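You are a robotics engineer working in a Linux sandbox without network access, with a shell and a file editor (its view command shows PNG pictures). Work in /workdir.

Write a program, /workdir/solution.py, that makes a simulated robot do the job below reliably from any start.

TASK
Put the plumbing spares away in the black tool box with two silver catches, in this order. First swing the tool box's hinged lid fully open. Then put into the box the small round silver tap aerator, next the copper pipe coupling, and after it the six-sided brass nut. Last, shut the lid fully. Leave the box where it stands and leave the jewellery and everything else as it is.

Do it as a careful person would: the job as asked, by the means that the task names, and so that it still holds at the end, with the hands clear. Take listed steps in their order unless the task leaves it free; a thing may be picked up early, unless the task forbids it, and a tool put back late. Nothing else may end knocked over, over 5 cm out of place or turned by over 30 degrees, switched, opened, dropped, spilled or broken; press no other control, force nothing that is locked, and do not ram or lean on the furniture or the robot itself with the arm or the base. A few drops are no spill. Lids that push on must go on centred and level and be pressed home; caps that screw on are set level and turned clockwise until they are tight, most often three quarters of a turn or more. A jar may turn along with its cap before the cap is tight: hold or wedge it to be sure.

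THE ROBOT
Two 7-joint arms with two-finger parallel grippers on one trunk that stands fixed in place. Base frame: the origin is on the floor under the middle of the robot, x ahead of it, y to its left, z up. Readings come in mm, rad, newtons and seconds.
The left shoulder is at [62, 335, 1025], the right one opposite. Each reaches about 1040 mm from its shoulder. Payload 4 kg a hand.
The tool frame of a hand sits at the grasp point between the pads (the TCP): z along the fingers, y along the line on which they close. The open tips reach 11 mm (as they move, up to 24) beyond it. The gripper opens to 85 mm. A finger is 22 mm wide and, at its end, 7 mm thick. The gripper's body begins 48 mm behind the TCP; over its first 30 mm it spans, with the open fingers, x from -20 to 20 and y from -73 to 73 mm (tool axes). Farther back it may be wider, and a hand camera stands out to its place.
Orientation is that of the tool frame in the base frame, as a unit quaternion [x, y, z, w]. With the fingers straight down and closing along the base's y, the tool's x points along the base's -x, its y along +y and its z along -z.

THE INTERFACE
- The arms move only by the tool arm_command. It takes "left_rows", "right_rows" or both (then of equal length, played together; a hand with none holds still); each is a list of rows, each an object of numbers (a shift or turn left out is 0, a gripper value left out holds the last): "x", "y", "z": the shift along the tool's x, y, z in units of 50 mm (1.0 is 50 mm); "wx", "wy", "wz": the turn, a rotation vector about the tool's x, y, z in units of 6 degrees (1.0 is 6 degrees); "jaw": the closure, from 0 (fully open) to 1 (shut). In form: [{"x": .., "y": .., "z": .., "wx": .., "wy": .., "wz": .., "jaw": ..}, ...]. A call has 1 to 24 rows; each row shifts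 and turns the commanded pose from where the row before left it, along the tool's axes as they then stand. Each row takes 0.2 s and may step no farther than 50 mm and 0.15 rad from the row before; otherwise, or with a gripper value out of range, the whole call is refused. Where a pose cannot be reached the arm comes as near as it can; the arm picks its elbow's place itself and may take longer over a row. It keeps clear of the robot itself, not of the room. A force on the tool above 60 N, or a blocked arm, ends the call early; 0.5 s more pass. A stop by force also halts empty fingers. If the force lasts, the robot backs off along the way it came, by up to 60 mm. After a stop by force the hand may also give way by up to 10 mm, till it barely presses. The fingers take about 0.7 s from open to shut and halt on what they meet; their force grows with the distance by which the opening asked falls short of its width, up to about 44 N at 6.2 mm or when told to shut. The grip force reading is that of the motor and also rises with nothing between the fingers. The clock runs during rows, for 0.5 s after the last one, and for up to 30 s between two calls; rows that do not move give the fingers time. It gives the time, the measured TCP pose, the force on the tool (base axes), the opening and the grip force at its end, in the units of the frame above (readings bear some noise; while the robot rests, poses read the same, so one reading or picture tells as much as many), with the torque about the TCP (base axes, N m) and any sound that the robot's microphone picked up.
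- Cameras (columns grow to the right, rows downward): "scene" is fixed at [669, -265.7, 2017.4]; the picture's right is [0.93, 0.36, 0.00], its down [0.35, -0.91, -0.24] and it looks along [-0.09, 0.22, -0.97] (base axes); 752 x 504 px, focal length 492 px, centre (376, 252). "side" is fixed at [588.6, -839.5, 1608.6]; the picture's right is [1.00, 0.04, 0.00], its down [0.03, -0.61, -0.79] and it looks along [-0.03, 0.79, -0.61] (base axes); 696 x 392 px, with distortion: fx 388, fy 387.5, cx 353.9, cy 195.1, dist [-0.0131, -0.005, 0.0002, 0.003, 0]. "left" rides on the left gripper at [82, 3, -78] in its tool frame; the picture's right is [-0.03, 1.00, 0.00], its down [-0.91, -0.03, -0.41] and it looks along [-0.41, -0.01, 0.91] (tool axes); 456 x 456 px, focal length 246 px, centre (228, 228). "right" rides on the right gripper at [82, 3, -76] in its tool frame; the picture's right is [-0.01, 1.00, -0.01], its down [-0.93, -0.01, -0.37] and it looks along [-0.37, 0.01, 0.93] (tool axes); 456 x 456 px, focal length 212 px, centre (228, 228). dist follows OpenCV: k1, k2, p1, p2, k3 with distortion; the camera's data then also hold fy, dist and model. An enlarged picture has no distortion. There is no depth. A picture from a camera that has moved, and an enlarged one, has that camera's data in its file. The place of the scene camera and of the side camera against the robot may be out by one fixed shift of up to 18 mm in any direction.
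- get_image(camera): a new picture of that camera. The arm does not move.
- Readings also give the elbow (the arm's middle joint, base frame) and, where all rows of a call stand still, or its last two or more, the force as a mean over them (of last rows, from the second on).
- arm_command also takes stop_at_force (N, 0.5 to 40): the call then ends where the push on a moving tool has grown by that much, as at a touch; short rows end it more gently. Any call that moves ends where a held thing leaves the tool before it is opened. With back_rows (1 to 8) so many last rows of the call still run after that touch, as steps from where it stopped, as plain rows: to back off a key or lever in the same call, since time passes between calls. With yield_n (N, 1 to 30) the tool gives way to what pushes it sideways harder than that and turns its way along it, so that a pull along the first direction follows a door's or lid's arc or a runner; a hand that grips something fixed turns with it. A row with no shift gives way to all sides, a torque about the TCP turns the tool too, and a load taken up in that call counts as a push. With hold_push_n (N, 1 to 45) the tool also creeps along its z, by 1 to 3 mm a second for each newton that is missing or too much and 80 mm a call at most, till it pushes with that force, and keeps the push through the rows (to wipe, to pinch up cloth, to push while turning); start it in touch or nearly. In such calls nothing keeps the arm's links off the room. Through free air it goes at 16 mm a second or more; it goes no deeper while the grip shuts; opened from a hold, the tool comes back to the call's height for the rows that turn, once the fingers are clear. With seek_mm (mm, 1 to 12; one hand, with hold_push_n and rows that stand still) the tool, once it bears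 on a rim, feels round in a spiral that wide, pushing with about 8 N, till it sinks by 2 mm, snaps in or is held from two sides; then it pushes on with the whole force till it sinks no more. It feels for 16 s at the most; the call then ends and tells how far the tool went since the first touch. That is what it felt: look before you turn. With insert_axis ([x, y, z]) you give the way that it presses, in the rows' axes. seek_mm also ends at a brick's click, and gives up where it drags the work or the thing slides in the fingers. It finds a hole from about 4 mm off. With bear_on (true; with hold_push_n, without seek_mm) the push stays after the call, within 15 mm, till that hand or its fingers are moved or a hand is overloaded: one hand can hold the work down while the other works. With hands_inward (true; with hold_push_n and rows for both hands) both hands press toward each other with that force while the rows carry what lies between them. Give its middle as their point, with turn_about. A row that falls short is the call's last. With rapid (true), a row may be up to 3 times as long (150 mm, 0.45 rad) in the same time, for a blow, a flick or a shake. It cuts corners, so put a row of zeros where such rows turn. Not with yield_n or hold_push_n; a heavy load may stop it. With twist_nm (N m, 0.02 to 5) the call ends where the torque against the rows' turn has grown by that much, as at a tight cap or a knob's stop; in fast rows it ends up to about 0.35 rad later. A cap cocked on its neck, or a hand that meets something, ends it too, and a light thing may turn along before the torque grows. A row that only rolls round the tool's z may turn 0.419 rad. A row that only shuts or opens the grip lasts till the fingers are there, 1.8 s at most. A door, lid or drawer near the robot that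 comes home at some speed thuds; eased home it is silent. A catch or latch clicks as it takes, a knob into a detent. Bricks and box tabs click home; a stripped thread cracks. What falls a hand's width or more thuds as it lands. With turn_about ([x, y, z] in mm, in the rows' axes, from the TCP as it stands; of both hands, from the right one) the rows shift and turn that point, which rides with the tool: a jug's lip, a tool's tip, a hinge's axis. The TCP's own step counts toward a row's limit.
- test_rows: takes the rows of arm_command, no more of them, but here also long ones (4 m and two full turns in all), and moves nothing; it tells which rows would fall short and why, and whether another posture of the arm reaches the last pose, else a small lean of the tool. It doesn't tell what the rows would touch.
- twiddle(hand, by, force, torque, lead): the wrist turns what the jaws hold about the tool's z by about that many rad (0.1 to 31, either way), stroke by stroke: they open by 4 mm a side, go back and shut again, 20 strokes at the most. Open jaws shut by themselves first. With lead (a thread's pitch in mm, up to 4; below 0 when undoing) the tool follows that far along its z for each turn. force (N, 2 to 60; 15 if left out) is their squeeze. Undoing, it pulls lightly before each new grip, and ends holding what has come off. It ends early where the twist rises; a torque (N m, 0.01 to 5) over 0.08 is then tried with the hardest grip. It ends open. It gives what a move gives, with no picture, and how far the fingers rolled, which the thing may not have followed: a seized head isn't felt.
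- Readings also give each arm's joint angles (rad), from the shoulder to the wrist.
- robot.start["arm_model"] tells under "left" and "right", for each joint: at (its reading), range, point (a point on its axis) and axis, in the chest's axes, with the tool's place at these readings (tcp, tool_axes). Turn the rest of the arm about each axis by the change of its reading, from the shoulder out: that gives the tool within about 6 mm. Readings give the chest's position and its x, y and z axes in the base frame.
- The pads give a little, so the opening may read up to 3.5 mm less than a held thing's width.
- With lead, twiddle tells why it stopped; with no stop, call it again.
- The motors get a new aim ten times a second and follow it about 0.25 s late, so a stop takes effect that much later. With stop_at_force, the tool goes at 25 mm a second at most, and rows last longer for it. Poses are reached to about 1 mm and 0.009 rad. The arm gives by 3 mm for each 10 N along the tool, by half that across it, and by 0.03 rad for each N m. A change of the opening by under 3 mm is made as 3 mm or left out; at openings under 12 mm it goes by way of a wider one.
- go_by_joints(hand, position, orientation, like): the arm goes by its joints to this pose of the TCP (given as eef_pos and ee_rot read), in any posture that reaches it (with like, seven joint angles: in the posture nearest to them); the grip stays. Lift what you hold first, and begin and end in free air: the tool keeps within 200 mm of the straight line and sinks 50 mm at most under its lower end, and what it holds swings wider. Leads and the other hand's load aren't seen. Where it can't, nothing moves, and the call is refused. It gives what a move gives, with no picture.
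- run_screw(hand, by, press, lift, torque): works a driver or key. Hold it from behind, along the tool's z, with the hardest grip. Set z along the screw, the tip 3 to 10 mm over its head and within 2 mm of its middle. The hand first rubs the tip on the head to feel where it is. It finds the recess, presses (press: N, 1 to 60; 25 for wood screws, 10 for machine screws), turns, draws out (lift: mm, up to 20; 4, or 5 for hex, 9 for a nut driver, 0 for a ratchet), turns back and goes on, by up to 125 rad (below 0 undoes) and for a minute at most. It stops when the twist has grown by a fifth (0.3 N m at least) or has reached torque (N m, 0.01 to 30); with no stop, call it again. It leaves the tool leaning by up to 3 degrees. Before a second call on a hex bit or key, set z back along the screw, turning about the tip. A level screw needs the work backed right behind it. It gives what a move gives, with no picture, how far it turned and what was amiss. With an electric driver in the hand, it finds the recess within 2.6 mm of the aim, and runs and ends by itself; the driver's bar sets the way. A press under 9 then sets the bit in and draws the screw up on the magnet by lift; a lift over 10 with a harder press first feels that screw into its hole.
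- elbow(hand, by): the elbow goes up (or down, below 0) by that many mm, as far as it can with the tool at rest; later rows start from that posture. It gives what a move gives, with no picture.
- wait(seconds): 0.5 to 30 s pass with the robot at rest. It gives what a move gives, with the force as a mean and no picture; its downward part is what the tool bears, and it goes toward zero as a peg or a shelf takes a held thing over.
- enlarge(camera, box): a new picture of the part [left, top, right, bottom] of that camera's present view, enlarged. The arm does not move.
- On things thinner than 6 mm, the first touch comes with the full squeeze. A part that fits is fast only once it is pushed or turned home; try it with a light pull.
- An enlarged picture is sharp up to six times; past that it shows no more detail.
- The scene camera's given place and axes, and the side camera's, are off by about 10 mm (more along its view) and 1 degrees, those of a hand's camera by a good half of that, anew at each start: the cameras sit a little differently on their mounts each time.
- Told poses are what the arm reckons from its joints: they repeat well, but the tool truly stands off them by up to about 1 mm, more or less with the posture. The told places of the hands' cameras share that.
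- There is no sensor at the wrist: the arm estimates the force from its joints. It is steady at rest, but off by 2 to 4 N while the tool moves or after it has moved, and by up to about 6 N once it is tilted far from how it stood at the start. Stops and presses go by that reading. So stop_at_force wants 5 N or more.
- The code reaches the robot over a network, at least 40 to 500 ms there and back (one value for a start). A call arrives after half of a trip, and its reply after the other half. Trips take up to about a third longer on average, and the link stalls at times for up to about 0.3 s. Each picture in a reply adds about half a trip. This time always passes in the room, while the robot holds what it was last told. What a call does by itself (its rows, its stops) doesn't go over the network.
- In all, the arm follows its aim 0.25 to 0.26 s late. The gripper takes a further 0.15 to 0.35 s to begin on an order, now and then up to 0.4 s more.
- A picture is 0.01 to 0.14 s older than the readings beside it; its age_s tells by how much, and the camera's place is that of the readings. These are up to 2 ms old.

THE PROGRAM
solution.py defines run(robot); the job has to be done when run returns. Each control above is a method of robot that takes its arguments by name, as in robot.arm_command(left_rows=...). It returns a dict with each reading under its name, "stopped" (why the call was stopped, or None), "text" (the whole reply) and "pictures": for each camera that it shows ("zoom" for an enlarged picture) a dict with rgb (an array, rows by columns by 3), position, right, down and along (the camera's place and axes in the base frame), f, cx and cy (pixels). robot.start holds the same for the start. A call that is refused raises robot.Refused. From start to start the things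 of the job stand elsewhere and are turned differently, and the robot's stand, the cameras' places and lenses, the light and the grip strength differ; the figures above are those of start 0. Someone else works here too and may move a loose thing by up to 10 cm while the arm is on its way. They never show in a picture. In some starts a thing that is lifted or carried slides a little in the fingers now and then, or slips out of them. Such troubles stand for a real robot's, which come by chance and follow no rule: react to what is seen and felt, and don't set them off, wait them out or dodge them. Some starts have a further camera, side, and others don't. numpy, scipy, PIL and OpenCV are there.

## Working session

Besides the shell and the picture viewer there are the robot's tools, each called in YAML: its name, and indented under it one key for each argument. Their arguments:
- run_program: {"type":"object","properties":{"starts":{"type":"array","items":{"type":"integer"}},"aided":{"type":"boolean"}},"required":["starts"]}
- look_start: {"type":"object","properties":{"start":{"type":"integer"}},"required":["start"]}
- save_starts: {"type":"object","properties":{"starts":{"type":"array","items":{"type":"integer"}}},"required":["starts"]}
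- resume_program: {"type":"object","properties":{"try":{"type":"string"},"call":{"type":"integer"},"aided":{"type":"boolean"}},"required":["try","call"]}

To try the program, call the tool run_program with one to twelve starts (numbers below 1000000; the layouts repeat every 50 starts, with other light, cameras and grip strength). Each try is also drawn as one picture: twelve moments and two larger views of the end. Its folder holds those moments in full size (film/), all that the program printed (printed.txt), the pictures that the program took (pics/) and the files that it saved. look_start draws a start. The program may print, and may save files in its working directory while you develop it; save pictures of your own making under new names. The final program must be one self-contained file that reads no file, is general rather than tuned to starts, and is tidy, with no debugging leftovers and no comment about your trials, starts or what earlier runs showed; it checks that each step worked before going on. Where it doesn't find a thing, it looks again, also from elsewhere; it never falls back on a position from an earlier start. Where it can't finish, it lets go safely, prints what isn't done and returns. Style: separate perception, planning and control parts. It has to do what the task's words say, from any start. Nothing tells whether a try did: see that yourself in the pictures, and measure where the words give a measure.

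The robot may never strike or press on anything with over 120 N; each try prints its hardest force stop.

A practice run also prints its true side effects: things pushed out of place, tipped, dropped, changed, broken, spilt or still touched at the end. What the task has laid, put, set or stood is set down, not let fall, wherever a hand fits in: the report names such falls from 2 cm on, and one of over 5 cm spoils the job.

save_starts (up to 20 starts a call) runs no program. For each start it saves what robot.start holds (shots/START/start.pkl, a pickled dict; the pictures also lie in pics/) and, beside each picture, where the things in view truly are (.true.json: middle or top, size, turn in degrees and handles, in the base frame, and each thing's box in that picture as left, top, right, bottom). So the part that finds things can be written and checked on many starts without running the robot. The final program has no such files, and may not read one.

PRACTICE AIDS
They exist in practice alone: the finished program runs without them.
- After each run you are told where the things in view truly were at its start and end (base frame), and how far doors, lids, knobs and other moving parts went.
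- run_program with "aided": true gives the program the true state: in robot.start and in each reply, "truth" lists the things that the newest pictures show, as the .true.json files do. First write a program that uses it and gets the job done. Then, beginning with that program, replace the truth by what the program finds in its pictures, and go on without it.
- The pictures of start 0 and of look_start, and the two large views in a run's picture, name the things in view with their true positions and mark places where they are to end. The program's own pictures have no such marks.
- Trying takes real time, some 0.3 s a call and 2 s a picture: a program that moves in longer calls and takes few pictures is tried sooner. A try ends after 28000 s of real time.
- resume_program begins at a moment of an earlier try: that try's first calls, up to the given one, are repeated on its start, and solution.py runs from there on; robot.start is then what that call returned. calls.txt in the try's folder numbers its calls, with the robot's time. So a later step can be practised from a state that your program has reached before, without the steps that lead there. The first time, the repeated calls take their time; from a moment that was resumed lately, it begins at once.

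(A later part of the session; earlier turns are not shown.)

run_program:
  starts: [110,107,115,53,76,62,71,72,73,75]
  aided: true

```text
start 110: the program ran to its end; ended at 481 s after 176 calls; force stops 0; side effects: none; picture: runs/040_start110/film.png
truly, at the start (base frame, mm): tool box lid middle [682.0, 195.0, 976.0], turned to -0.0 degrees (shut 0.0, open 105.0); scaled tap aerator middle [716.0, -56.0, 819.0], turned 157.0 degrees; copper coupling middle [588.0, -35.0, 819.0], turned 39.0 degrees; brass union nut middle [810.0, -275.0, 816.0], turned 106.0 degrees
truly, at the end (base frame, mm): tool box lid middle [685.0, 196.0, 976.0], turned to -0.0 degrees (shut 0.0, open 105.0); scaled tap aerator middle [712.0, 195.0, 823.0], turned 131.0 degrees; copper coupling middle [622.0, 224.0, 823.0], turned 32.0 degrees; brass union nut middle [653.0, 167.0, 820.0], turned -180.0 degrees
truly, parts that move: tool box lid turns from 0 (shut) to 105 (open) degrees: -0 at the start, -0 to 105 on the way, -0 at the end; weekly pill box Tuesday lid turns from 0 (shut) to 110 (open) degrees: 18.3 at the start, -0 to 18.3 on the way, 18.3 at the end; weekly pill box Monday lid turns from 0 (shut) to 110 (open) degrees: -0 at the start, -0 to 13.8 on the way, -0 at the end; weekly pill box Wednesday lid turns from 0 (shut) to 110 (open) degrees: 19.7 at the start, 19.7 to 19.7 on the way, 19.7 at the end; weekly pill box Saturday lid turns from 0 (shut) to 110 (open) degrees: 20 at the start, -0 to 20 on the way, 20 at the end; weekly pill box Sunday lid turns from 0 (shut) to 110 (open) degrees: 19.8 at the start, -0 to 19.8 on the way, 19.8 at the end; weekly pill box Thursday lid turns from 0 (shut) to 110 (open) degrees: -0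 at the start, -0 to -0 on the way, -0 at the end; weekly pill box Friday lid turns from 0 (shut) to 110 (open) degrees: -0 at the start, -0 to -0 on the way, -0 at the end
carry copper coupling left 16 36 18 38 11
ASIDE brass nut
box err [-3.  -0.5 -0.3] 0.0 lid 0/2.4 moved 3
The spares are in the tool box and its lid is shut.

start 107: the program ran to its end; ended at 402 s after 153 calls; force stops 0; side effects: none; picture: runs/040_start107/film.png
truly, at the start (base frame, mm): tool box lid middle [621.0, 361.0, 984.0], turned to -0.0 degrees (shut 0.0, open 105.0); scaled tap aerator middle [589.0, 66.0, 827.0], turned -79.0 degrees; copper coupling middle [698.0, 160.0, 826.0], turned -26.0 degrees; brass union nut middle [773.0, -58.0, 823.0], turned 12.0 degrees; weekly pill box Monday lid middle [631.0, -373.0, 839.0], turned to -0.0 degrees (shut 0.0, open 110.0); weekly pill box Tuesday lid middle [628.0, -399.0, 839.0], turned to -0.0 degrees (shut 0.0, open 110.0); weekly pill box Wednesday lid middle [625.0, -425.0, 839.0], turned to -0.0 degrees (shut 0.0, open 110.0); weekly pill box Thursday lid middle [623.0, -451.0, 845.0], turned to 18.9 degrees (shut 0.0, open 110.0); weekly pill box Friday lid middle [618.0, -476.0, 839.0], turned to -0.0 degrees (shut 0.0, open 110.0); weekly pill box Saturday lid middle [617.0, -502.0, 846.0], turned to 20.6 degrees (shut 0.0, open 110.0); weekly pill box Sunday lid middle [670.0, -315.0, 846.0], turned to 19.9 degrees (shut 0.0, open 110.0); weekly pill box middle [623.0, -451.0, 827.0], turned -97.0 degrees; weekly pill box Friday lid middle [657.0, -265.0, 839.0], turned to -0.0 degrees (shut 0.0, open 110.0); weekly pill box Saturday lid middle [663.0, -290.0, 839.0], turned to -0.0 degrees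 (shut 0.0, open 110.0); weekly pill box Wednesday lid middle [647.0, -214.0, 844.0], turned to 15.4 degrees (shut 0.0, open 110.0); weekly pill box Thursday lid middle [651.0, -240.0, 839.0], turned to -0.0 degrees (shut 0.0, open 110.0)
truly, at the end (base frame, mm): tool box lid middle [624.0, 367.0, 984.0], turned to -0.0 degrees (shut 0.0, open 105.0); scaled tap aerator middle [620.0, 367.0, 831.0], turned -37.0 degrees; copper coupling middle [681.0, 367.0, 830.0], turned -73.0 degrees; brass union nut middle [772.0, 369.0, 827.0], turned 55.0 degrees
truly, parts that move: tool box lid turns from 0 (shut) to 105 (open) degrees: -0 at the start, -0 to 105 on the way, -0 at the end; weekly pill box Monday lid turns from 0 (shut) to 110 (open) degrees: -0 at the start, -0 to -0 on the way, -0 at the end; weekly pill box Tuesday lid turns from 0 (shut) to 110 (open) degrees: -0 at the start, -0 to -0 on the way, -0 at the end; weekly pill box Wednesday lid turns from 0 (shut) to 110 (open) degrees: -0 at the start, -0 to -0 on the way, -0 at the end; weekly pill box Thursday lid turns from 0 (shut) to 110 (open) degrees: 18.9 at the start, 18.9 to 18.9 on the way, 18.9 at the end; weekly pill box Friday lid turns from 0 (shut) to 110 (open) degrees: -0 at the start, -0 to -0 on the way, -0 at the end; weekly pill box Saturday lid turns from 0 (shut) to 110 (open) degrees: 20.6 at the start, 20.6 to 20.6 on the way, 20.6 at the end; weekly pill box Sunday lid turns from 0 (shut) to 110 (open) degrees: 19.9 at the start, 19.9 to 19.9 on the way, 19.9 at the end
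carry copper coupling left 25 48 43 63 11
The spares are in the tool box and its lid is shut.

start 115: the program ran to its end; ended at 1449 s after 433 calls; force stops 0; side effects: spare aerator on the floor; picture: runs/040_start115/film.png
truly, at the start (base frame, mm): tool box lid middle [714.0, 102.0, 982.0], turned to -0.0 degrees (shut 0.0, open 105.0); scaled tap aerator middle [760.0, -156.0, 826.0], turned -131.0 degrees; copper coupling middle [632.0, -224.0, 825.0], turned 82.0 degrees; brass union nut middle [812.0, -260.0, 822.0], turned -129.0 degrees
truly, at the end (base frame, mm): tool box lid middle [565.0, 6.0, 1032.0], turned to 105.0 degrees (shut 0.0, open 105.0); scaled tap aerator middle [-488.0, -564.0, 16.0], turned 93.0 degrees; tool box top [717.0, 92.0, 820.0], turned 119.0 degrees; copper coupling middle [632.0, -224.0, 825.0], turned 82.0 degrees; brass union nut middle [812.0, -260.0, 822.0], turned -129.0 degrees
truly, parts that move: tool box lid turns from 0 (shut) to 105 (open) degrees: -0 at the start, -0 to 105 on the way, 105 at the end; wax warmer dial turns from 0 (shut) to 100 (open) degrees: 0 at the start, 0 to 0 on the way, 0 at the end; weekly pill box Monday lid turns from 0 (shut) to 110 (open) degrees: -0 at the start, -0 to -0 on the way, -0 at the end; weekly pill box Tuesday lid turns from 0 (shut) to 110 (open) degrees: -0 at the start, -0 to -0 on the way, -0 at the end; weekly pill box Wednesday lid turns from 0 (shut) to 110 (open) degrees: -0 at the start, -0 to -0 on the way, -0 at the end; weekly pill box Thursday lid turns from 0 (shut) to 110 (open) degrees: -0 at the start, -0 to -0 on the way, -0 at the end; weekly pill box Thursday lid turns from 0 (shut) to 110 (open) degrees: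 19.8 at the start, 19.8 to 19.8 on the way, 19.8 at the end; weekly pill box Saturday lid turns from 0 (shut) to 110 (open) degrees: -0 at the start, -0 to -0 on the way, -0 at the end
o travel tap aerator left [706. 431. 967.]
no travel tap aerator left [714. 485. 967.]
no travel tap aerator left [727. 379. 967.]
no travel tap aerator left [671. 425. 934.]
cand ator [] [] -800.4
no travel tap aerator left [ 350.  640. 1250.]
no travel tap aerator left [ 350.  640. 1250.]
no travel tap aerator left [ 350.  640. 1250.]
no travel tap aerator left [ 350.  640. 1250.]
no travel tap aerator left [ 350.  640. 1250.]
no travel tap aerator left [ 350.  640. 1250.]
no travel tap aerator left [ 350.  640. 1250.]
no travel tap aerator left [ 350.  640. 1250.]
cand ator [96, 97] [] -800.4
no travel tap aerator left [ 350.  640. 1250.]
no travel tap aerator left [ 350.  640. 1250.]
no travel tap aerator left [ 350.  640. 1250.]
no travel tap aerator left [ 350.  640. 1250.]
no travel tap aerator left [ 350.  640. 1250.]
no travel tap aerator left [ 350.  640. 1250.]
no travel tap aerator left [ 350.  640. 1250.]
no travel tap aerator left [ 350.  640. 1250.]
no travel tap aerator left [ 350.  640. 1250.]
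no travel tap aerator left [ 350.  640. 1250.]
no travel tap aerator left [ 350.  640. 1250.]
no travel tap aerator left [ 350.  640. 1250.]
cand ator [102, 103] [] -800.4
no travel tap aerator left [ 350.  640. 1250.]
no travel tap aerator left [ 350.  640. 1250.]
no travel tap aerator right [ 428. -145.  967.]
no travel tap aerator left [ 350.  640. 1250.]
no travel tap aerator left [ 350.  640. 1250.]
no travel tap aerator left [352.  22. 951.]
no travel tap aerator left [408. -34. 951.]
no travel tap aerator left [ 318.    1. 1020.]
no travel tap aerator left [382.  40. 954.]
no travel tap aerator right [ 429. -154.  967.]
no travel tap aerator left [329.  22. 934.]
no travel tap aerator left [378. -33. 934.]
cand ator [114, 115] [('0.54', [993.4, 623.1], '22x19')] -800.4
cand ator [116, 117] [('0.60', [998.1, 618.9], '27x20'), ('0.33', [999.4, 661.7], '26x17')] -800.4
no travel tap aerator left [350. -14. 934.]
cand ator [120, 121] [('0.55', [1043.5, 488.5], '25x25'), ('0.54', [892.0, 760.0], '25x25')] -800.4
cand ator [122, 123] [] -800.4
no travel tap aerator left [391. 302. 967.]
cand ator [124, 125] [] -800.4
cand ator [135, 136] [('1.42', [1303.1, 1013.7], '25x25'), ('1.04', [1411.8, 1080.8], '25x25')] -800.4
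cand ator [141, 142] [('0.66', [1439.9, 888.5], '21x17')] -800.4
Stopped: the tap aerator is not in sight. Not done: put the tap aerator into the box; put the copper coupling into the box; put the brass nut into the box; shut the lid.

start 53: the program ran to its end; ended at 520 s after 187 calls; force stops 0; side effects: none; picture: runs/040_start53/film.png
truly, at the start (base frame, mm): tool box lid middle [692.0, 238.0, 973.0], turned to -0.0 degrees (shut 0.0, open 105.0); scaled tap aerator middle [607.0, -274.0, 816.0], turned -117.0 degrees; copper coupling middle [823.0, -120.0, 815.0], turned 153.0 degrees; brass union nut middle [895.0, 32.0, 813.0], turned 101.0 degrees
truly, at the end (base frame, mm): tool box lid middle [704.0, 240.0, 973.0], turned to -0.0 degrees (shut 0.0, open 105.0); scaled tap aerator middle [745.0, 197.0, 820.0], turned -39.0 degrees; copper coupling middle [697.0, 315.0, 819.0], turned 102.0 degrees; brass union nut middle [718.0, 123.0, 817.0], turned 103.0 degrees
truly, parts that move: tool box lid turns from 0 (shut) to 105 (open) degrees: -0 at the start, -0 to 105 on the way, -0 at the end; wax warmer dial turns from 0 (shut) to 100 (open) degrees: 0 at the start, 0 to 0 on the way, 0 at the end; heated roller set switch slides from 0 (shut) to 12 (open) mm: -0 at the start, -0 to -0 on the way, -0 at the end; weekly pill box Monday lid turns from 0 (shut) to 110 (open) degrees: 14.6 at the start, -0 to 14.6 on the way, 14 at the end; weekly pill box Tuesday lid turns from 0 (shut) to 110 (open) degrees: -0 at the start, -0 to 21.4 on the way, -0 at the end; weekly pill box Wednesday lid turns from 0 (shut) to 110 (open) degrees: -0 at the start, -0 to -0 on the way, -0 at the end; weekly pill box Thursday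 lid turns from 0 (shut) to 110 (open) degrees: -0 at the start, -0 to -0 on the way, -0 at the end; weekly pill box Thursday lid turns from 0 (shut) to 110 (open) degrees: -0 at the start, -0 to -0 on the way, -0 at the end
ASIDE copper coupling
cand ling [15] [] 9.5
SEARCH copper coupling [ 823.46 -120.52]
no travel copper coupling left [ 737. -168.  876.]
carry copper coupling left 56 54 22 33 11
ASIDE brass nut
carry brass nut right 26 60 28 48 11
no travel brass nut left [650. -86. 908.]
box err [ 1.2  1.1 -0.5] 0.2 lid 0/2.3 moved 12
The spares are in the tool box and its lid is shut.

start 76: the program ran to its end; ended at 437 s after 169 calls; force stops 0; side effects: none; picture: runs/040_start76/film.png
truly, at the start (base frame, mm): tool box lid middle [603.0, 154.0, 985.0], turned to -0.0 degrees (shut 0.0, open 105.0); scaled tap aerator middle [475.0, -314.0, 829.0], turned 135.0 degrees; copper coupling middle [617.0, -173.0, 828.0], turned -8.0 degrees; brass union nut middle [829.0, 49.0, 825.0], turned 147.0 degrees
truly, at the end (base frame, mm): tool box lid middle [608.0, 152.0, 986.0], turned to -0.0 degrees (shut 0.0, open 105.0); scaled tap aerator middle [622.0, 95.0, 833.0], turned 159.0 degrees; copper coupling middle [643.0, 132.0, 832.0], turned -6.0 degrees; brass union nut middle [597.0, 181.0, 829.0], turned 105.0 degrees
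truly, parts that move: tool box lid turns from 0 (shut) to 105 (open) degrees: -0 at the start, -0 to 105 on the way, -0 at the end; weekly pill box Monday lid turns from 0 (shut) to 110 (open) degrees: 18.3 at the start, 14.2 to 18.3 on the way, 14.2 at the end; weekly pill box Tuesday lid turns from 0 (shut) to 110 (open) degrees: -0 at the start, -0 to -0 on the way, -0 at the end; weekly pill box Wednesday lid turns from 0 (shut) to 110 (open) degrees: -0 at the start, -0 to -0 on the way, -0 at the end; weekly pill box Friday lid turns from 0 (shut) to 110 (open) degrees: 15.6 at the start, 15.6 to 15.6 on the way, 15.6 at the end; weekly pill box Thursday lid turns from 0 (shut) to 110 (open) degrees: -0 at the start, -0 to -0 on the way, -0 at the end; weekly pill box Saturday lid turns from 0 (shut) to 110 (open) degrees: -0 at the start, -0 to -0 on the way, -0 at the end; weekly pill box Sunday lid turns from 0 (shut) to 110 (open) degrees: -0 at the start, -0 to -0 on the way, -0 at the end
ASIDE brass nut
carry brass nut left 21 48 27 47 11
box err [1.  1.6 0.2] 0.2 lid 0/2.4 moved 6
The spares are in the tool box and its lid is shut.

start 62: the program ran to its end; ended at 370 s after 150 calls; force stops 0; side effects: none; picture: runs/040_start62/film.png
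truly, at the start (base frame, mm): tool box lid middle [655.0, 146.0, 970.0], turned to -0.0 degrees (shut 0.0, open 105.0); scaled tap aerator middle [502.0, -413.0, 813.0], turned 22.0 degrees; copper coupling middle [828.0, -72.0, 812.0], turned 152.0 degrees; brass union nut middle [547.0, -343.0, 809.0], turned -169.0 degrees
truly, at the end (base frame, mm): tool box lid middle [669.0, 147.0, 970.0], turned to -0.0 degrees (shut 0.0, open 105.0); scaled tap aerator middle [664.0, 117.0, 817.0], turned 74.0 degrees; copper coupling middle [673.0, 174.0, 816.0], turned 174.0 degrees; brass union nut middle [623.0, 32.0, 813.0], turned -119.0 degrees
truly, parts that move: tool box lid turns from 0 (shut) to 105 (open) degrees: -0 at the start, -0 to 105 on the way, -0 at the end; weekly pill box Tuesday lid turns from 0 (shut) to 110 (open) degrees: 15.4 at the start, 15.4 to 21.9 on the way, 15.4 at the end; weekly pill box Monday lid turns from 0 (shut) to 110 (open) degrees: -0 at the start, -0 to -0 on the way, -0 at the end; weekly pill box Wednesday lid turns from 0 (shut) to 110 (open) degrees: -0 at the start, -0 to -0 on the way, -0 at the end; wax warmer dial turns from 0 (shut) to 100 (open) degrees: 0 at the start, 0 to 0 on the way, 0 at the end; ultrasonic cleaner start button slides from 0 (shut) to 2 (open) mm: -0 at the start, -0 to -0 on the way, -0 at the end; weekly pill box Friday lid turns from 0 (shut) to 110 (open) degrees: -0 at the start, -0 to -0 on the way, -0 at the end; weekly pill box Saturday lid turns from 0 (shut) to 110 (open) degrees: -0 at the start, -0 to -0 on the way, -0 at the end
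carry copper coupling right 28 60 40 60 11
The spares are in the tool box and its lid is shut.

start 71: the program ran to its end; ended at 361 s after 162 calls; force stops 0; side effects: none; picture: runs/040_start71/film.png
truly, at the start (base frame, mm): tool box lid middle [675.0, 124.0, 970.0], turned to -0.0 degrees (shut 0.0, open 105.0); scaled tap aerator middle [573.0, -152.0, 813.0], turned -147.0 degrees; copper coupling middle [741.0, -253.0, 812.0], turned -62.0 degrees; brass union nut middle [554.0, -311.0, 809.0], turned -92.0 degrees
truly, at the end (base frame, mm): tool box lid middle [693.0, 126.0, 970.0], turned to -0.0 degrees (shut 0.0, open 105.0); scaled tap aerator middle [694.0, 98.0, 817.0], turned -127.0 degrees; copper coupling middle [689.0, 184.0, 816.0], turned 71.0 degrees; brass union nut middle [694.0, 37.0, 813.0], turned -89.0 degrees
truly, parts that move: tool box lid turns from 0 (shut) to 105 (open) degrees: -0 at the start, -0 to 105 on the way, -0 at the end; weekly pill box Monday lid turns from 0 (shut) to 110 (open) degrees: -0 at the start, -0 to -0 on the way, -0 at the end; weekly pill box Tuesday lid turns from 0 (shut) to 110 (open) degrees: -0 at the start, -0 to -0 on the way, -0 at the end; weekly pill box Wednesday lid turns from 0 (shut) to 110 (open) degrees: 12.8 at the start, -0 to 12.8 on the way, 12.8 at the end; wax warmer dial turns from 0 (shut) to 100 (open) degrees: 0 at the start, 0 to 0 on the way, 0 at the end; weekly pill box Saturday lid turns from 0 (shut) to 110 (open) degrees: 16.6 at the start, 16.6 to 16.6 on the way, 16.6 at the end; weekly pill box Monday lid turns from 0 (shut) to 110 (open) degrees: -0 at the start, -0 to -0 on the way, -0 at the end; weekly pill box Friday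 lid turns from 0 (shut) to 110 (open) degrees: -0 at the start, -0 to -0 on the way, -0 at the end
STOP copper coupling 205 ['stopped in row 6 (right hand): the held thing left the tool;']
SEARCH copper coupling [ 722.  -263.1]
box err [-0.1  0.2  0.2] 0.2 lid 0/-0.0 moved 19
The spares are in the tool box and its lid is shut.

start 72: the program ran to its end; ended at 378 s after 162 calls; force stops 0; side effects: none; picture: runs/040_start72/film.png
truly, at the start (base frame, mm): tool box lid middle [603.0, 305.0, 978.0], turned to -0.0 degrees (shut 0.0, open 105.0); scaled tap aerator middle [527.0, -122.0, 822.0], turned -78.0 degrees; copper coupling middle [697.0, -144.0, 821.0], turned -24.0 degrees; brass union nut middle [566.0, -167.0, 818.0], turned 122.0 degrees
truly, at the end (base frame, mm): tool box lid middle [608.0, 309.0, 979.0], turned to -0.0 degrees (shut 0.0, open 105.0); scaled tap aerator middle [606.0, 312.0, 826.0], turned -81.0 degrees; copper coupling middle [612.0, 222.0, 825.0], turned -84.0 degrees; brass union nut middle [604.0, 400.0, 822.0], turned 165.0 degrees
truly, parts that move: tool box lid turns from 0 (shut) to 105 (open) degrees: -0 at the start, -0 to 105 on the way, -0 at the end; weekly pill box Monday lid turns from 0 (shut) to 110 (open) degrees: 18.5 at the start, -0 to 18.5 on the way, 18.5 at the end; weekly pill box Wednesday lid turns from 0 (shut) to 110 (open) degrees: 19.3 at the start, 19.3 to 19.3 on the way, 19.3 at the end; weekly pill box Tuesday lid turns from 0 (shut) to 110 (open) degrees: -0 at the start, -0 to -0 on the way, -0 at the end; weekly pill box Thursday lid turns from 0 (shut) to 110 (open) degrees: -0 at the start, -0 to -0 on the way, -0 at the end; weekly pill box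 Friday lid turns from 0 (shut) to 110 (open) degrees: -0 at the start, -0 to -0 on the way, -0 at the end; weekly pill box Saturday lid turns from 0 (shut) to 110 (open) degrees: 21.5 at the start, 21.5 to 21.5 on the way, 21.5 at the end; weekly pill box Sunday lid turns from 0 (shut) to 110 (open) degrees: -0 at the start, -0 to -0 on the way, -0 at the end
take False 36.8
SEARCH copper coupling [ 697.21 -144.31]
The spares are in the tool box and its lid is shut.

start 73: the program ran to its end; ended at 777 s after 267 calls; force stops 0; side effects: none; picture: runs/040_start73/film.png
truly, at the start (base frame, mm): tool box lid middle [624.0, 173.0, 986.0], turned to -0.0 degrees (shut 0.0, open 105.0); scaled tap aerator middle [566.0, -249.0, 829.0], turned 14.0 degrees; copper coupling middle [709.0, -235.0, 828.0], turned 61.0 degrees; brass union nut middle [752.0, -101.0, 825.0], turned -57.0 degrees
truly, at the end (base frame, mm): tool box lid middle [621.0, 185.0, 986.0], turned to -0.0 degrees (shut 0.0, open 105.0); scaled tap aerator middle [608.0, 157.0, 833.0], turned 58.0 degrees; copper coupling middle [588.0, 104.0, 832.0], turned 70.0 degrees; brass union nut middle [664.0, 229.0, 835.0], turned 134.0 degrees
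truly, parts that move: tool box lid turns from 0 (shut) to 105 (open) degrees: -0 at the start, -0 to 105 on the way, -0 at the end; weekly pill box Monday lid turns from 0 (shut) to 110 (open) degrees: 20.2 at the start, -0 to 20.2 on the way, -0 at the end; weekly pill box Wednesday lid turns from 0 (shut) to 110 (open) degrees: -0 at the start, -0 to 20.2 on the way, 20.2 at the end; weekly pill box Thursday lid turns from 0 (shut) to 110 (open) degrees: -0 at the start, -0 to -0 on the way, -0 at the end; weekly pill box Tuesday lid turns from 0 (shut) to 110 (open) degrees: -0 at the start, -0 to -0 on the way, -0 at the end; weekly pill box Friday lid turns from 0 (shut) to 110 (open) degrees: -0 at the start, -0 to -0 on the way, -0 at the end; weekly pill box Saturday lid turns from 0 (shut) to 110 (open) degrees: 14.1 at the start, 14.1 to 14.1 on the way, 14.1 at the end; weekly pill box Sunday lid turns from 0 (shut) to 110 (open) degrees: 18.6 at the start, 18.6 to 18.6 on the way, 18.6 at the end
pry False (-0.0, array([-0. , -2.2,  0. ]))
STOP open 210 ['stopped in row 3 (right hand): the held thing left the tool;']
take False 48.3
SEARCH brass nut [ 751.87 -100.43]
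carry brass nut right 23 48 26 46 11
STOP brass nut 460 ['stopped in row 6 (right hand): the held thing left the tool;']
SEARCH brass nut [ 768.1 -113.1]
no travel brass nut right [ 771. -165.  896.]
no travel brass nut left [ 744. -138.  881.]
ASIDE brass nut
STOP brass nut 579 ['stopped in row 6 (left hand): the held thing left the tool; ']
SEARCH brass nut [ 681.1 -171. ]
cand  nut [33, 34] [('2.52', [5.1, 0.0], '29x26')] 11.4
cand  nut [36] [('0.66', [5.5, 4.2], '30x28')] 15.4
The spares are in the tool box and its lid is shut.

start 75: the program ran to its end; ended at 379 s after 147 calls; force stops 0; side effects: none; picture: runs/040_start75/film.png
truly, at the start (base frame, mm): tool box lid middle [635.0, 219.0, 983.0], turned to -0.0 degrees (shut 0.0, open 105.0); scaled tap aerator middle [576.0, -145.0, 826.0], turned 49.0 degrees; copper coupling middle [737.0, -101.0, 825.0], turned -175.0 degrees; brass union nut middle [881.0, -260.0, 822.0], turned 176.0 degrees
truly, at the end (base frame, mm): tool box lid middle [650.0, 219.0, 983.0], turned to -0.0 degrees (shut 0.0, open 105.0); scaled tap aerator middle [656.0, 193.0, 830.0], turned 88.0 degrees; copper coupling middle [664.0, 132.0, 829.0], turned -127.0 degrees; brass union nut middle [666.0, 282.0, 826.0], turned -144.0 degrees
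truly, parts that move: tool box lid turns from 0 (shut) to 105 (open) degrees: -0 at the start, -0 to 105 on the way, -0 at the end; wax warmer dial turns from 0 (shut) to 100 (open) degrees: 0 at the start, 0 to 0 on the way, 0 at the end; ultrasonic cleaner start button slides from 0 (shut) to 2 (open) mm: -0 at the start, -0 to -0 on the way, -0 at the end; weekly pill box Monday lid turns from 0 (shut) to 110 (open) degrees: -0 at the start, -0 to 19.6 on the way, 19.6 at the end; weekly pill box Monday lid turns from 0 (shut) to 110 (open) degrees: 19.6 at the start, 19.6 to 19.6 on the way, 19.6 at the end; weekly pill box Friday lid turns from 0 (shut) to 110 (open) degrees: -0 at the start, -0 to -0 on the way, -0 at the end; weekly pill box Thursday lid turns from 0 (shut) to 110 (open) degrees: -0 at the start, -0 to -0 on the way, -0 at the end; weekly pill box Tuesday lid turns from 0 (shut) to 110 (open) degrees: 15.4 at the start, 15.4 to 15.4 on the way, 15.4 at the end
The spares are in the tool box and its lid is shut.
```

```bash
cd /workdir && head -30 runs/040_start115/printed.txt; grep -n "" runs/040_start115/detail.txt | sed -n '60,135p' | cut -c1-220
```

```text
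ASIDE tap aerator
STOP tap aerator 200 ['heard: thud', 'stopped in row 16 (right hand): the held thing left the tool']
SEARCH tap aerator [ 608.9 -340.5]
carry tap aerator left 16 48 25 45 11
STOP tap aerator 242 ['heard: thud, thud, thud', 'stopped in row 6 (left hand): the held thing left the tool; ']
SEARCH tap aerator [ 549.7 -357.2]
cand ator [19, 20] [('0.56', [1195.8, 141.3], '25x25'), ('0.18', [1004.5, 436.0], '25x25')] -800.4
cand ator [21, 22] [] -800.4
cand ator [27, 28] [('0.65', [1303.0, 1015.0], '25x25'), ('0.38', [1438.9, 891.2], '24x20')] -800.4
cand ator [31, 32] [('0.63', [1440.3, 888.7], '22x17')] -800.4
cand ator [35, 36] [('0.61', [1301.8, 1015.0], '25x25'), ('0.28', [1439.4, 890.4], '33x17')] -800.4
cand ator [45, 46] [('0.76', [1440.1, 888.6], '22x18')] -800.4
cand ator [47, 48] [] -800.4
cand ator [51, 52] [] -800.4
cand ator [59, 60] [] -800.4
cand ator [65, 66] [] -800.4
cand ator [69, 70] [('0.56', [989.5, 586.0], '25x25'), ('0.50', [1042.0, 493.0], '25x25')] -800.4
no travel tap aerator left [372. -35. 934.]
cand ator [75, 76] [] -800.4
no travel tap aerator left [ 350.  640. 1250.]
no travel tap aerator left [ 350.  640. 1250.]
no travel tap aerator left [ 644.  558. 1089.]
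no travel tap aerator left [ 565.  427. 1197.]
no travel tap aerator left [ 556.  221. 1227.]
no travel tap aerator left [ 581.  -22. 1185.]
no travel tap aerator left [ 350.  640. 1250.]
no travel tap aerator left [ 350.  640. 1250.]
cand ator [80, 81] [('0.88', [1302.5, 1012.8], '25x25'), ('0.43', [1438.1, 891.7], '24x20')] -800.4
no travel tap aerator left [709. 435. 967.]
no travel tap aerator left [716. 490. 967.]
60:  t140 l [ 459  201 1088] f[-12  21   5] w0.0 r [ 673 -186 1087] f[ 13 -15   0] w0.0
61:  t143 l [ 444  228 1087] f[ 0 -2  1] w0.0 r [ 690 -211 1088] f[-1  3 -2] w0.0
62:between hands 0.0
63:  t145 l [ 444  228 1088] f[ 0 -2  0] w0.0 r [ 690 -210 1088] f[ 0  4 -2] w0.0 left hand out of reach, approached as far as the arm can: row 1
64:  t151 l [ 384  592 1201] f[ 2 -2 -2] w0.0 r [ 690 -210 1088] f[-1  4 -1] w0.0
65:  t153 l [ 350  640 1250] f[ 2 -1 -1] w0.0 r [ 690 -210 1088] f[-1  3 -2] w0.0
66:  t158 l [ 350  640 1250] f[ 1 -1 -1] w0.0 r [ 403 -574 1271] f[-1  1 -2] w0.0
67:  t160 l [ 350  640 1250] f[ 1 -1 -1] w0.0 r [ 350 -641 1248] f[ 0  2 -2] w0.0
68:  t166 l [ 557  131 1195] f[ 0 -2  1] w0.0 r [ 349 -641 1249] f[-1  2 -2] w0.0
69:  t168 l [ 539   71 1194] f[ 0 -1  2] w0.0 r [ 350 -641 1248] f[-1  2 -4] w0.0
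70:  t170 l [ 539   71 1194] f[ 0 -2  2] w85.3 r [ 350 -641 1248] f[-1  2 -4] w0.0
71:  t172 l [ 598  146 1236] f[ 0 -2  0] w85.3 r [ 350 -641 1248] f[-1  2 -4] w0.0
72:box err [-1.1 -0.1  0.4] 0.0 lid 105/105.0 moved 6
73:ASIDE tap aerator
74:  t178 l [ 598  146 1236] f[ 0 -2  0] w85.3 r [ 350 -641 1248] f[-1  2 -3] w0.0 left hand out of reach, approached as far as the arm can: row 1
75:  t182 l [ 349  640 1251] f[ 1 -1  1] w85.3 r [ 350 -641 1248] f[-1  1 -3] w0.0
76:  t187 l [ 349  640 1251] f[ 0 -1  0] w85.3 r [ 752 -192  913] f[-1  1 -2] w0.0
77:carry tap aerator right 10 24 25 45 11
78:  t189 l [ 349  639 1251] f[ 0 -1  0] w85.3 r [ 753 -193  912] f[ 0  1 -3] w45.1
79:cand ator [13] [('1.09', [1.8, 0.2], '25x25')] 9.6
80:  t190 l [ 349  640 1251] f[ 0 -1  0] w85.3 r [ 758 -176  878] f[-2  0 -1] w45.1
81:  t193 l [ 349  639 1251] f[ 0 -1  0] w85.3 r [ 762 -162  844] f[ 0  1 -2] w45.1
82:  t195 l [ 349  639 1251] f[ 0 -1  1] w85.3 r [ 762 -162  844] f[ 0  2 -2] w25.7
83:  t196 l [ 349  639 1251] f[ 0 -1  0] w85.3 r [ 754 -191  913] f[ 0  2 -2] w25.7
84:take True 25.7
85:  t200 l [ 349  639 1251] f[ 1 -1  0] w85.3 r [ 615 -340  919] f[ 0  1 -1] w0.0 heard: thud stopped in row 16 (right hand): the held thing left the tool; the commanded pose is now the measured
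86:  t202 l [ 349  639 1251] f[ 1 -1  0] w85.3 r [ 609 -340  933] f[-1  0 -3] w0.0
87:SEARCH tap aerator [ 608.9 -340.5]
88:  t204 l [ 349  640 1251] f[ 0 -2  0] w85.3 r [ 510 -278 1005] f[ 0  0 -2] w0.0
89:  t206 l [ 349  639 1251] f[ 0 -2  0] w85.3 r [ 510 -278 1005] f[ 0  0 -2] w85.3
90:  t208 l [ 349  639 1251] f[ 0 -2  0] w85.3 r [ 510 -277 1005] f[ 2  1 -2] w85.3 right hand out of reach, approached as far as the arm can: row 1
91:  t212 l [ 349  639 1251] f[ 0 -1  0] w85.3 r [ 546 -439 1005] f[-1  2 -2] w85.3
92:cand ator [15, 16] [('2.30', [0.6, -0.6], '25x25')] 11.6
93:  t221 l [ 349  640 1251] f[ 0 -2  0] w85.3 r [ 348 -639 1248] f[-2  2 -3] w85.3
94:  t227 l [ 746   70 1218] f[ 1 -1  0] w85.3 r [ 348 -640 1249] f[-1  1 -2] w85.3
95:  t232 l [ 556 -368  892] f[ 1 -2 -1] w85.3 r [ 348 -640 1249] f[ 0  1 -2] w85.3
96:carry tap aerator left 16 48 25 45 11
97:  t234 l [ 556 -368  892] f[ 1 -2 -1] w45.1 r [ 348 -640 1249] f[ 0  1 -1] w85.3
98:cand ator [17] [('0.86', [-0.9, 0.2], '25x25')] 11.6
99:  t236 l [ 568 -391  868] f[0 0 0] w45.1 r [ 348 -640 1249] f[ 0  1 -1] w85.3
100:  t238 l [ 582 -416  842] f[ 0 -1 -1] w45.1 r [ 348 -640 1249] f[-1  1 -1] w85.3
101:  t240 l [ 582 -416  842] f[ 0 -1  0] w25.9 r [ 348 -640 1249] f[-1  1 -2] w85.3
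102:  t242 l [ 555 -367  893] f[ 2 -1 -1] w0.0 r [ 348 -640 1249] f[ 0  0 -2] w85.3 heard: thud, thud, thud stopped in row 6 (left hand): the held thing left the tool; the commanded pose is now the measured o
103:  t243 l [ 550 -357  903] f[ 2 -1  0] w0.0 r [ 349 -640 1249] f[ 0  0 -2] w85.3 heard: thud, thud, thud, thud
104:SEARCH tap aerator [ 549.7 -357.2]
105:  t250 l [ 723  202 1226] f[ 0 -1 -1] w0.0 r [ 349 -639 1249] f[ 0  0 -3] w85.3
106:  t254 l [ 348  640 1251] f[ 1 -2 -1] w0.0 r [ 349 -639 1249] f[-1  0 -3] w85.3
107:  t258 l [ 349  640 1251] f[ 1 -2 -1] w0.0 r [ 453 -291 1005] f[ 1  1 -3] w85.3
108:  t264 l [ 349  639 1251] f[ 0 -1 -1] w0.0 r [ 484 -454 1005] f[-1  1 -2] w85.3
109:cand ator [19, 20] [('0.56', [1195.8, 141.3], '25x25'), ('0.18', [1004.5, 436.0], '25x25')] -800.4
110:  t268 l [ 349  640 1251] f[ 0 -1 -1] w0.0 r [ 603 -404  966] f[ 0  1 -2] w85.3
111:  t270 l [ 349  640 1251] f[ 0 -1 -1] w0.0 r [ 598 -333  934] f[ 0  1 -3] w85.3
112:cand ator [21, 22] [] -800.4
113:  t274 l [ 349  640 1251] f[ 1 -1 -1] w0.0 r [ 598 -333  934] f[ 1  1 -1] w85.3 right hand out of reach, approached as far as the arm can: row 1
114:  t279 l [ 349  640 1251] f[ 0 -1 -1] w0.0 r [ 452 -213  967] f[ 2  1 -3] w85.3
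115:  t282 l [ 349  639 1251] f[ 0 -1 -1] w0.0 r [ 452 -212  967] f[-1  1  0] w85.3 right hand out of reach, approached as far as the arm can: row 1
116:  t284 l [ 349  640 1251] f[ 0  0 -1] w0.0 r [ 498 -269  934] f[-2  2  0] w85.3
117:cand ator [23, 24] [('0.20', [1003.8, 433.0], '25x25'), ('0.19', [993.2, 483.2], '25x25')] -800.4
118:  t290 l [ 349  639 1251] f[ 0  0 -1] w0.0 r [ 350 -640 1251] f[ 2  1 -4] w85.3
119:cand ator [27, 28] [('0.65', [1303.0, 1015.0], '25x25'), ('0.38', [1438.9, 891.2], '24x20')] -800.4
120:  t297 l [709 438 966] f[ 1 -1  1] w0.0 r [ 350 -640 1251] f[ 0  2 -2] w85.3
121:  t299 l [709 438 965] f[ 1 -1  1] w85.3 r [ 350 -639 1251] f[ 0  2 -2] w85.3
122:  t302 l [683 505 933] f[ 1 -2  0] w85.3 r [ 350 -639 1250] f[ 0  2 -2] w85.3
123:cand ator [29, 30] [('0.26', [1298.5, 1020.2], '25x25'), ('0.25', [1304.5, 1058.5], '25x25')] -800.4
124:  t306 l [683 505 933] f[ 1 -1  0] w85.3 r [ 350 -639 1251] f[ 0  1 -2] w85.3 left hand out of reach, approached as far as the arm can: row 1
125:  t309 l [845 331 967] f[ 0 -2  0] w85.3 r [ 350 -639 1251] f[-1  1 -2] w85.3
126:  t311 l [829 401 934] f[ 1 -1  0] w85.3 r [ 350 -639 1250] f[ 0  1 -2] w85.3
127:cand ator [31, 32] [('0.63', [1440.3, 888.7], '22x17')] -800.4
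128:  t317 l [362 597 967] f[ 1 -1  0] w85.3 r [ 350 -639 1250] f[ 0  0 -1] w85.3
129:  t322 l [472 493 967] f[ 1  0 -1] w85.3 r [ 350 -639 1250] f[ 0  0 -2] w85.3
130:cand ator [33, 34] [('0.22', [968.5, 1136.5], '25x25')] -800.4
131:  t327 l [721 303 986] f[0 0 0] w85.3 r [ 350 -639 1250] f[ 0  0 -2] w85.3
132:  t330 l [705 378 950] f[ 1 -2  0] w85.3 r [ 350 -639 1250] f[ 0  0 -2] w85.3
133:cand ator [35, 36] [('0.61', [1301.8, 1015.0], '25x25'), ('0.28', [1439.4, 890.4], '33x17')] -800.4
134:  t335 l [706 379 950] f[ 1 -2  0] w85.3 r [ 350 -639 1250] f[ 0  0 -1] w85.3 left hand out of reach, approached as far as the arm can: row 1
135:  t337 l [708 437 967] f[ 0 -1  0] w85.3 r [ 350 -639 1250] f[-1  0  0] w85.3
```

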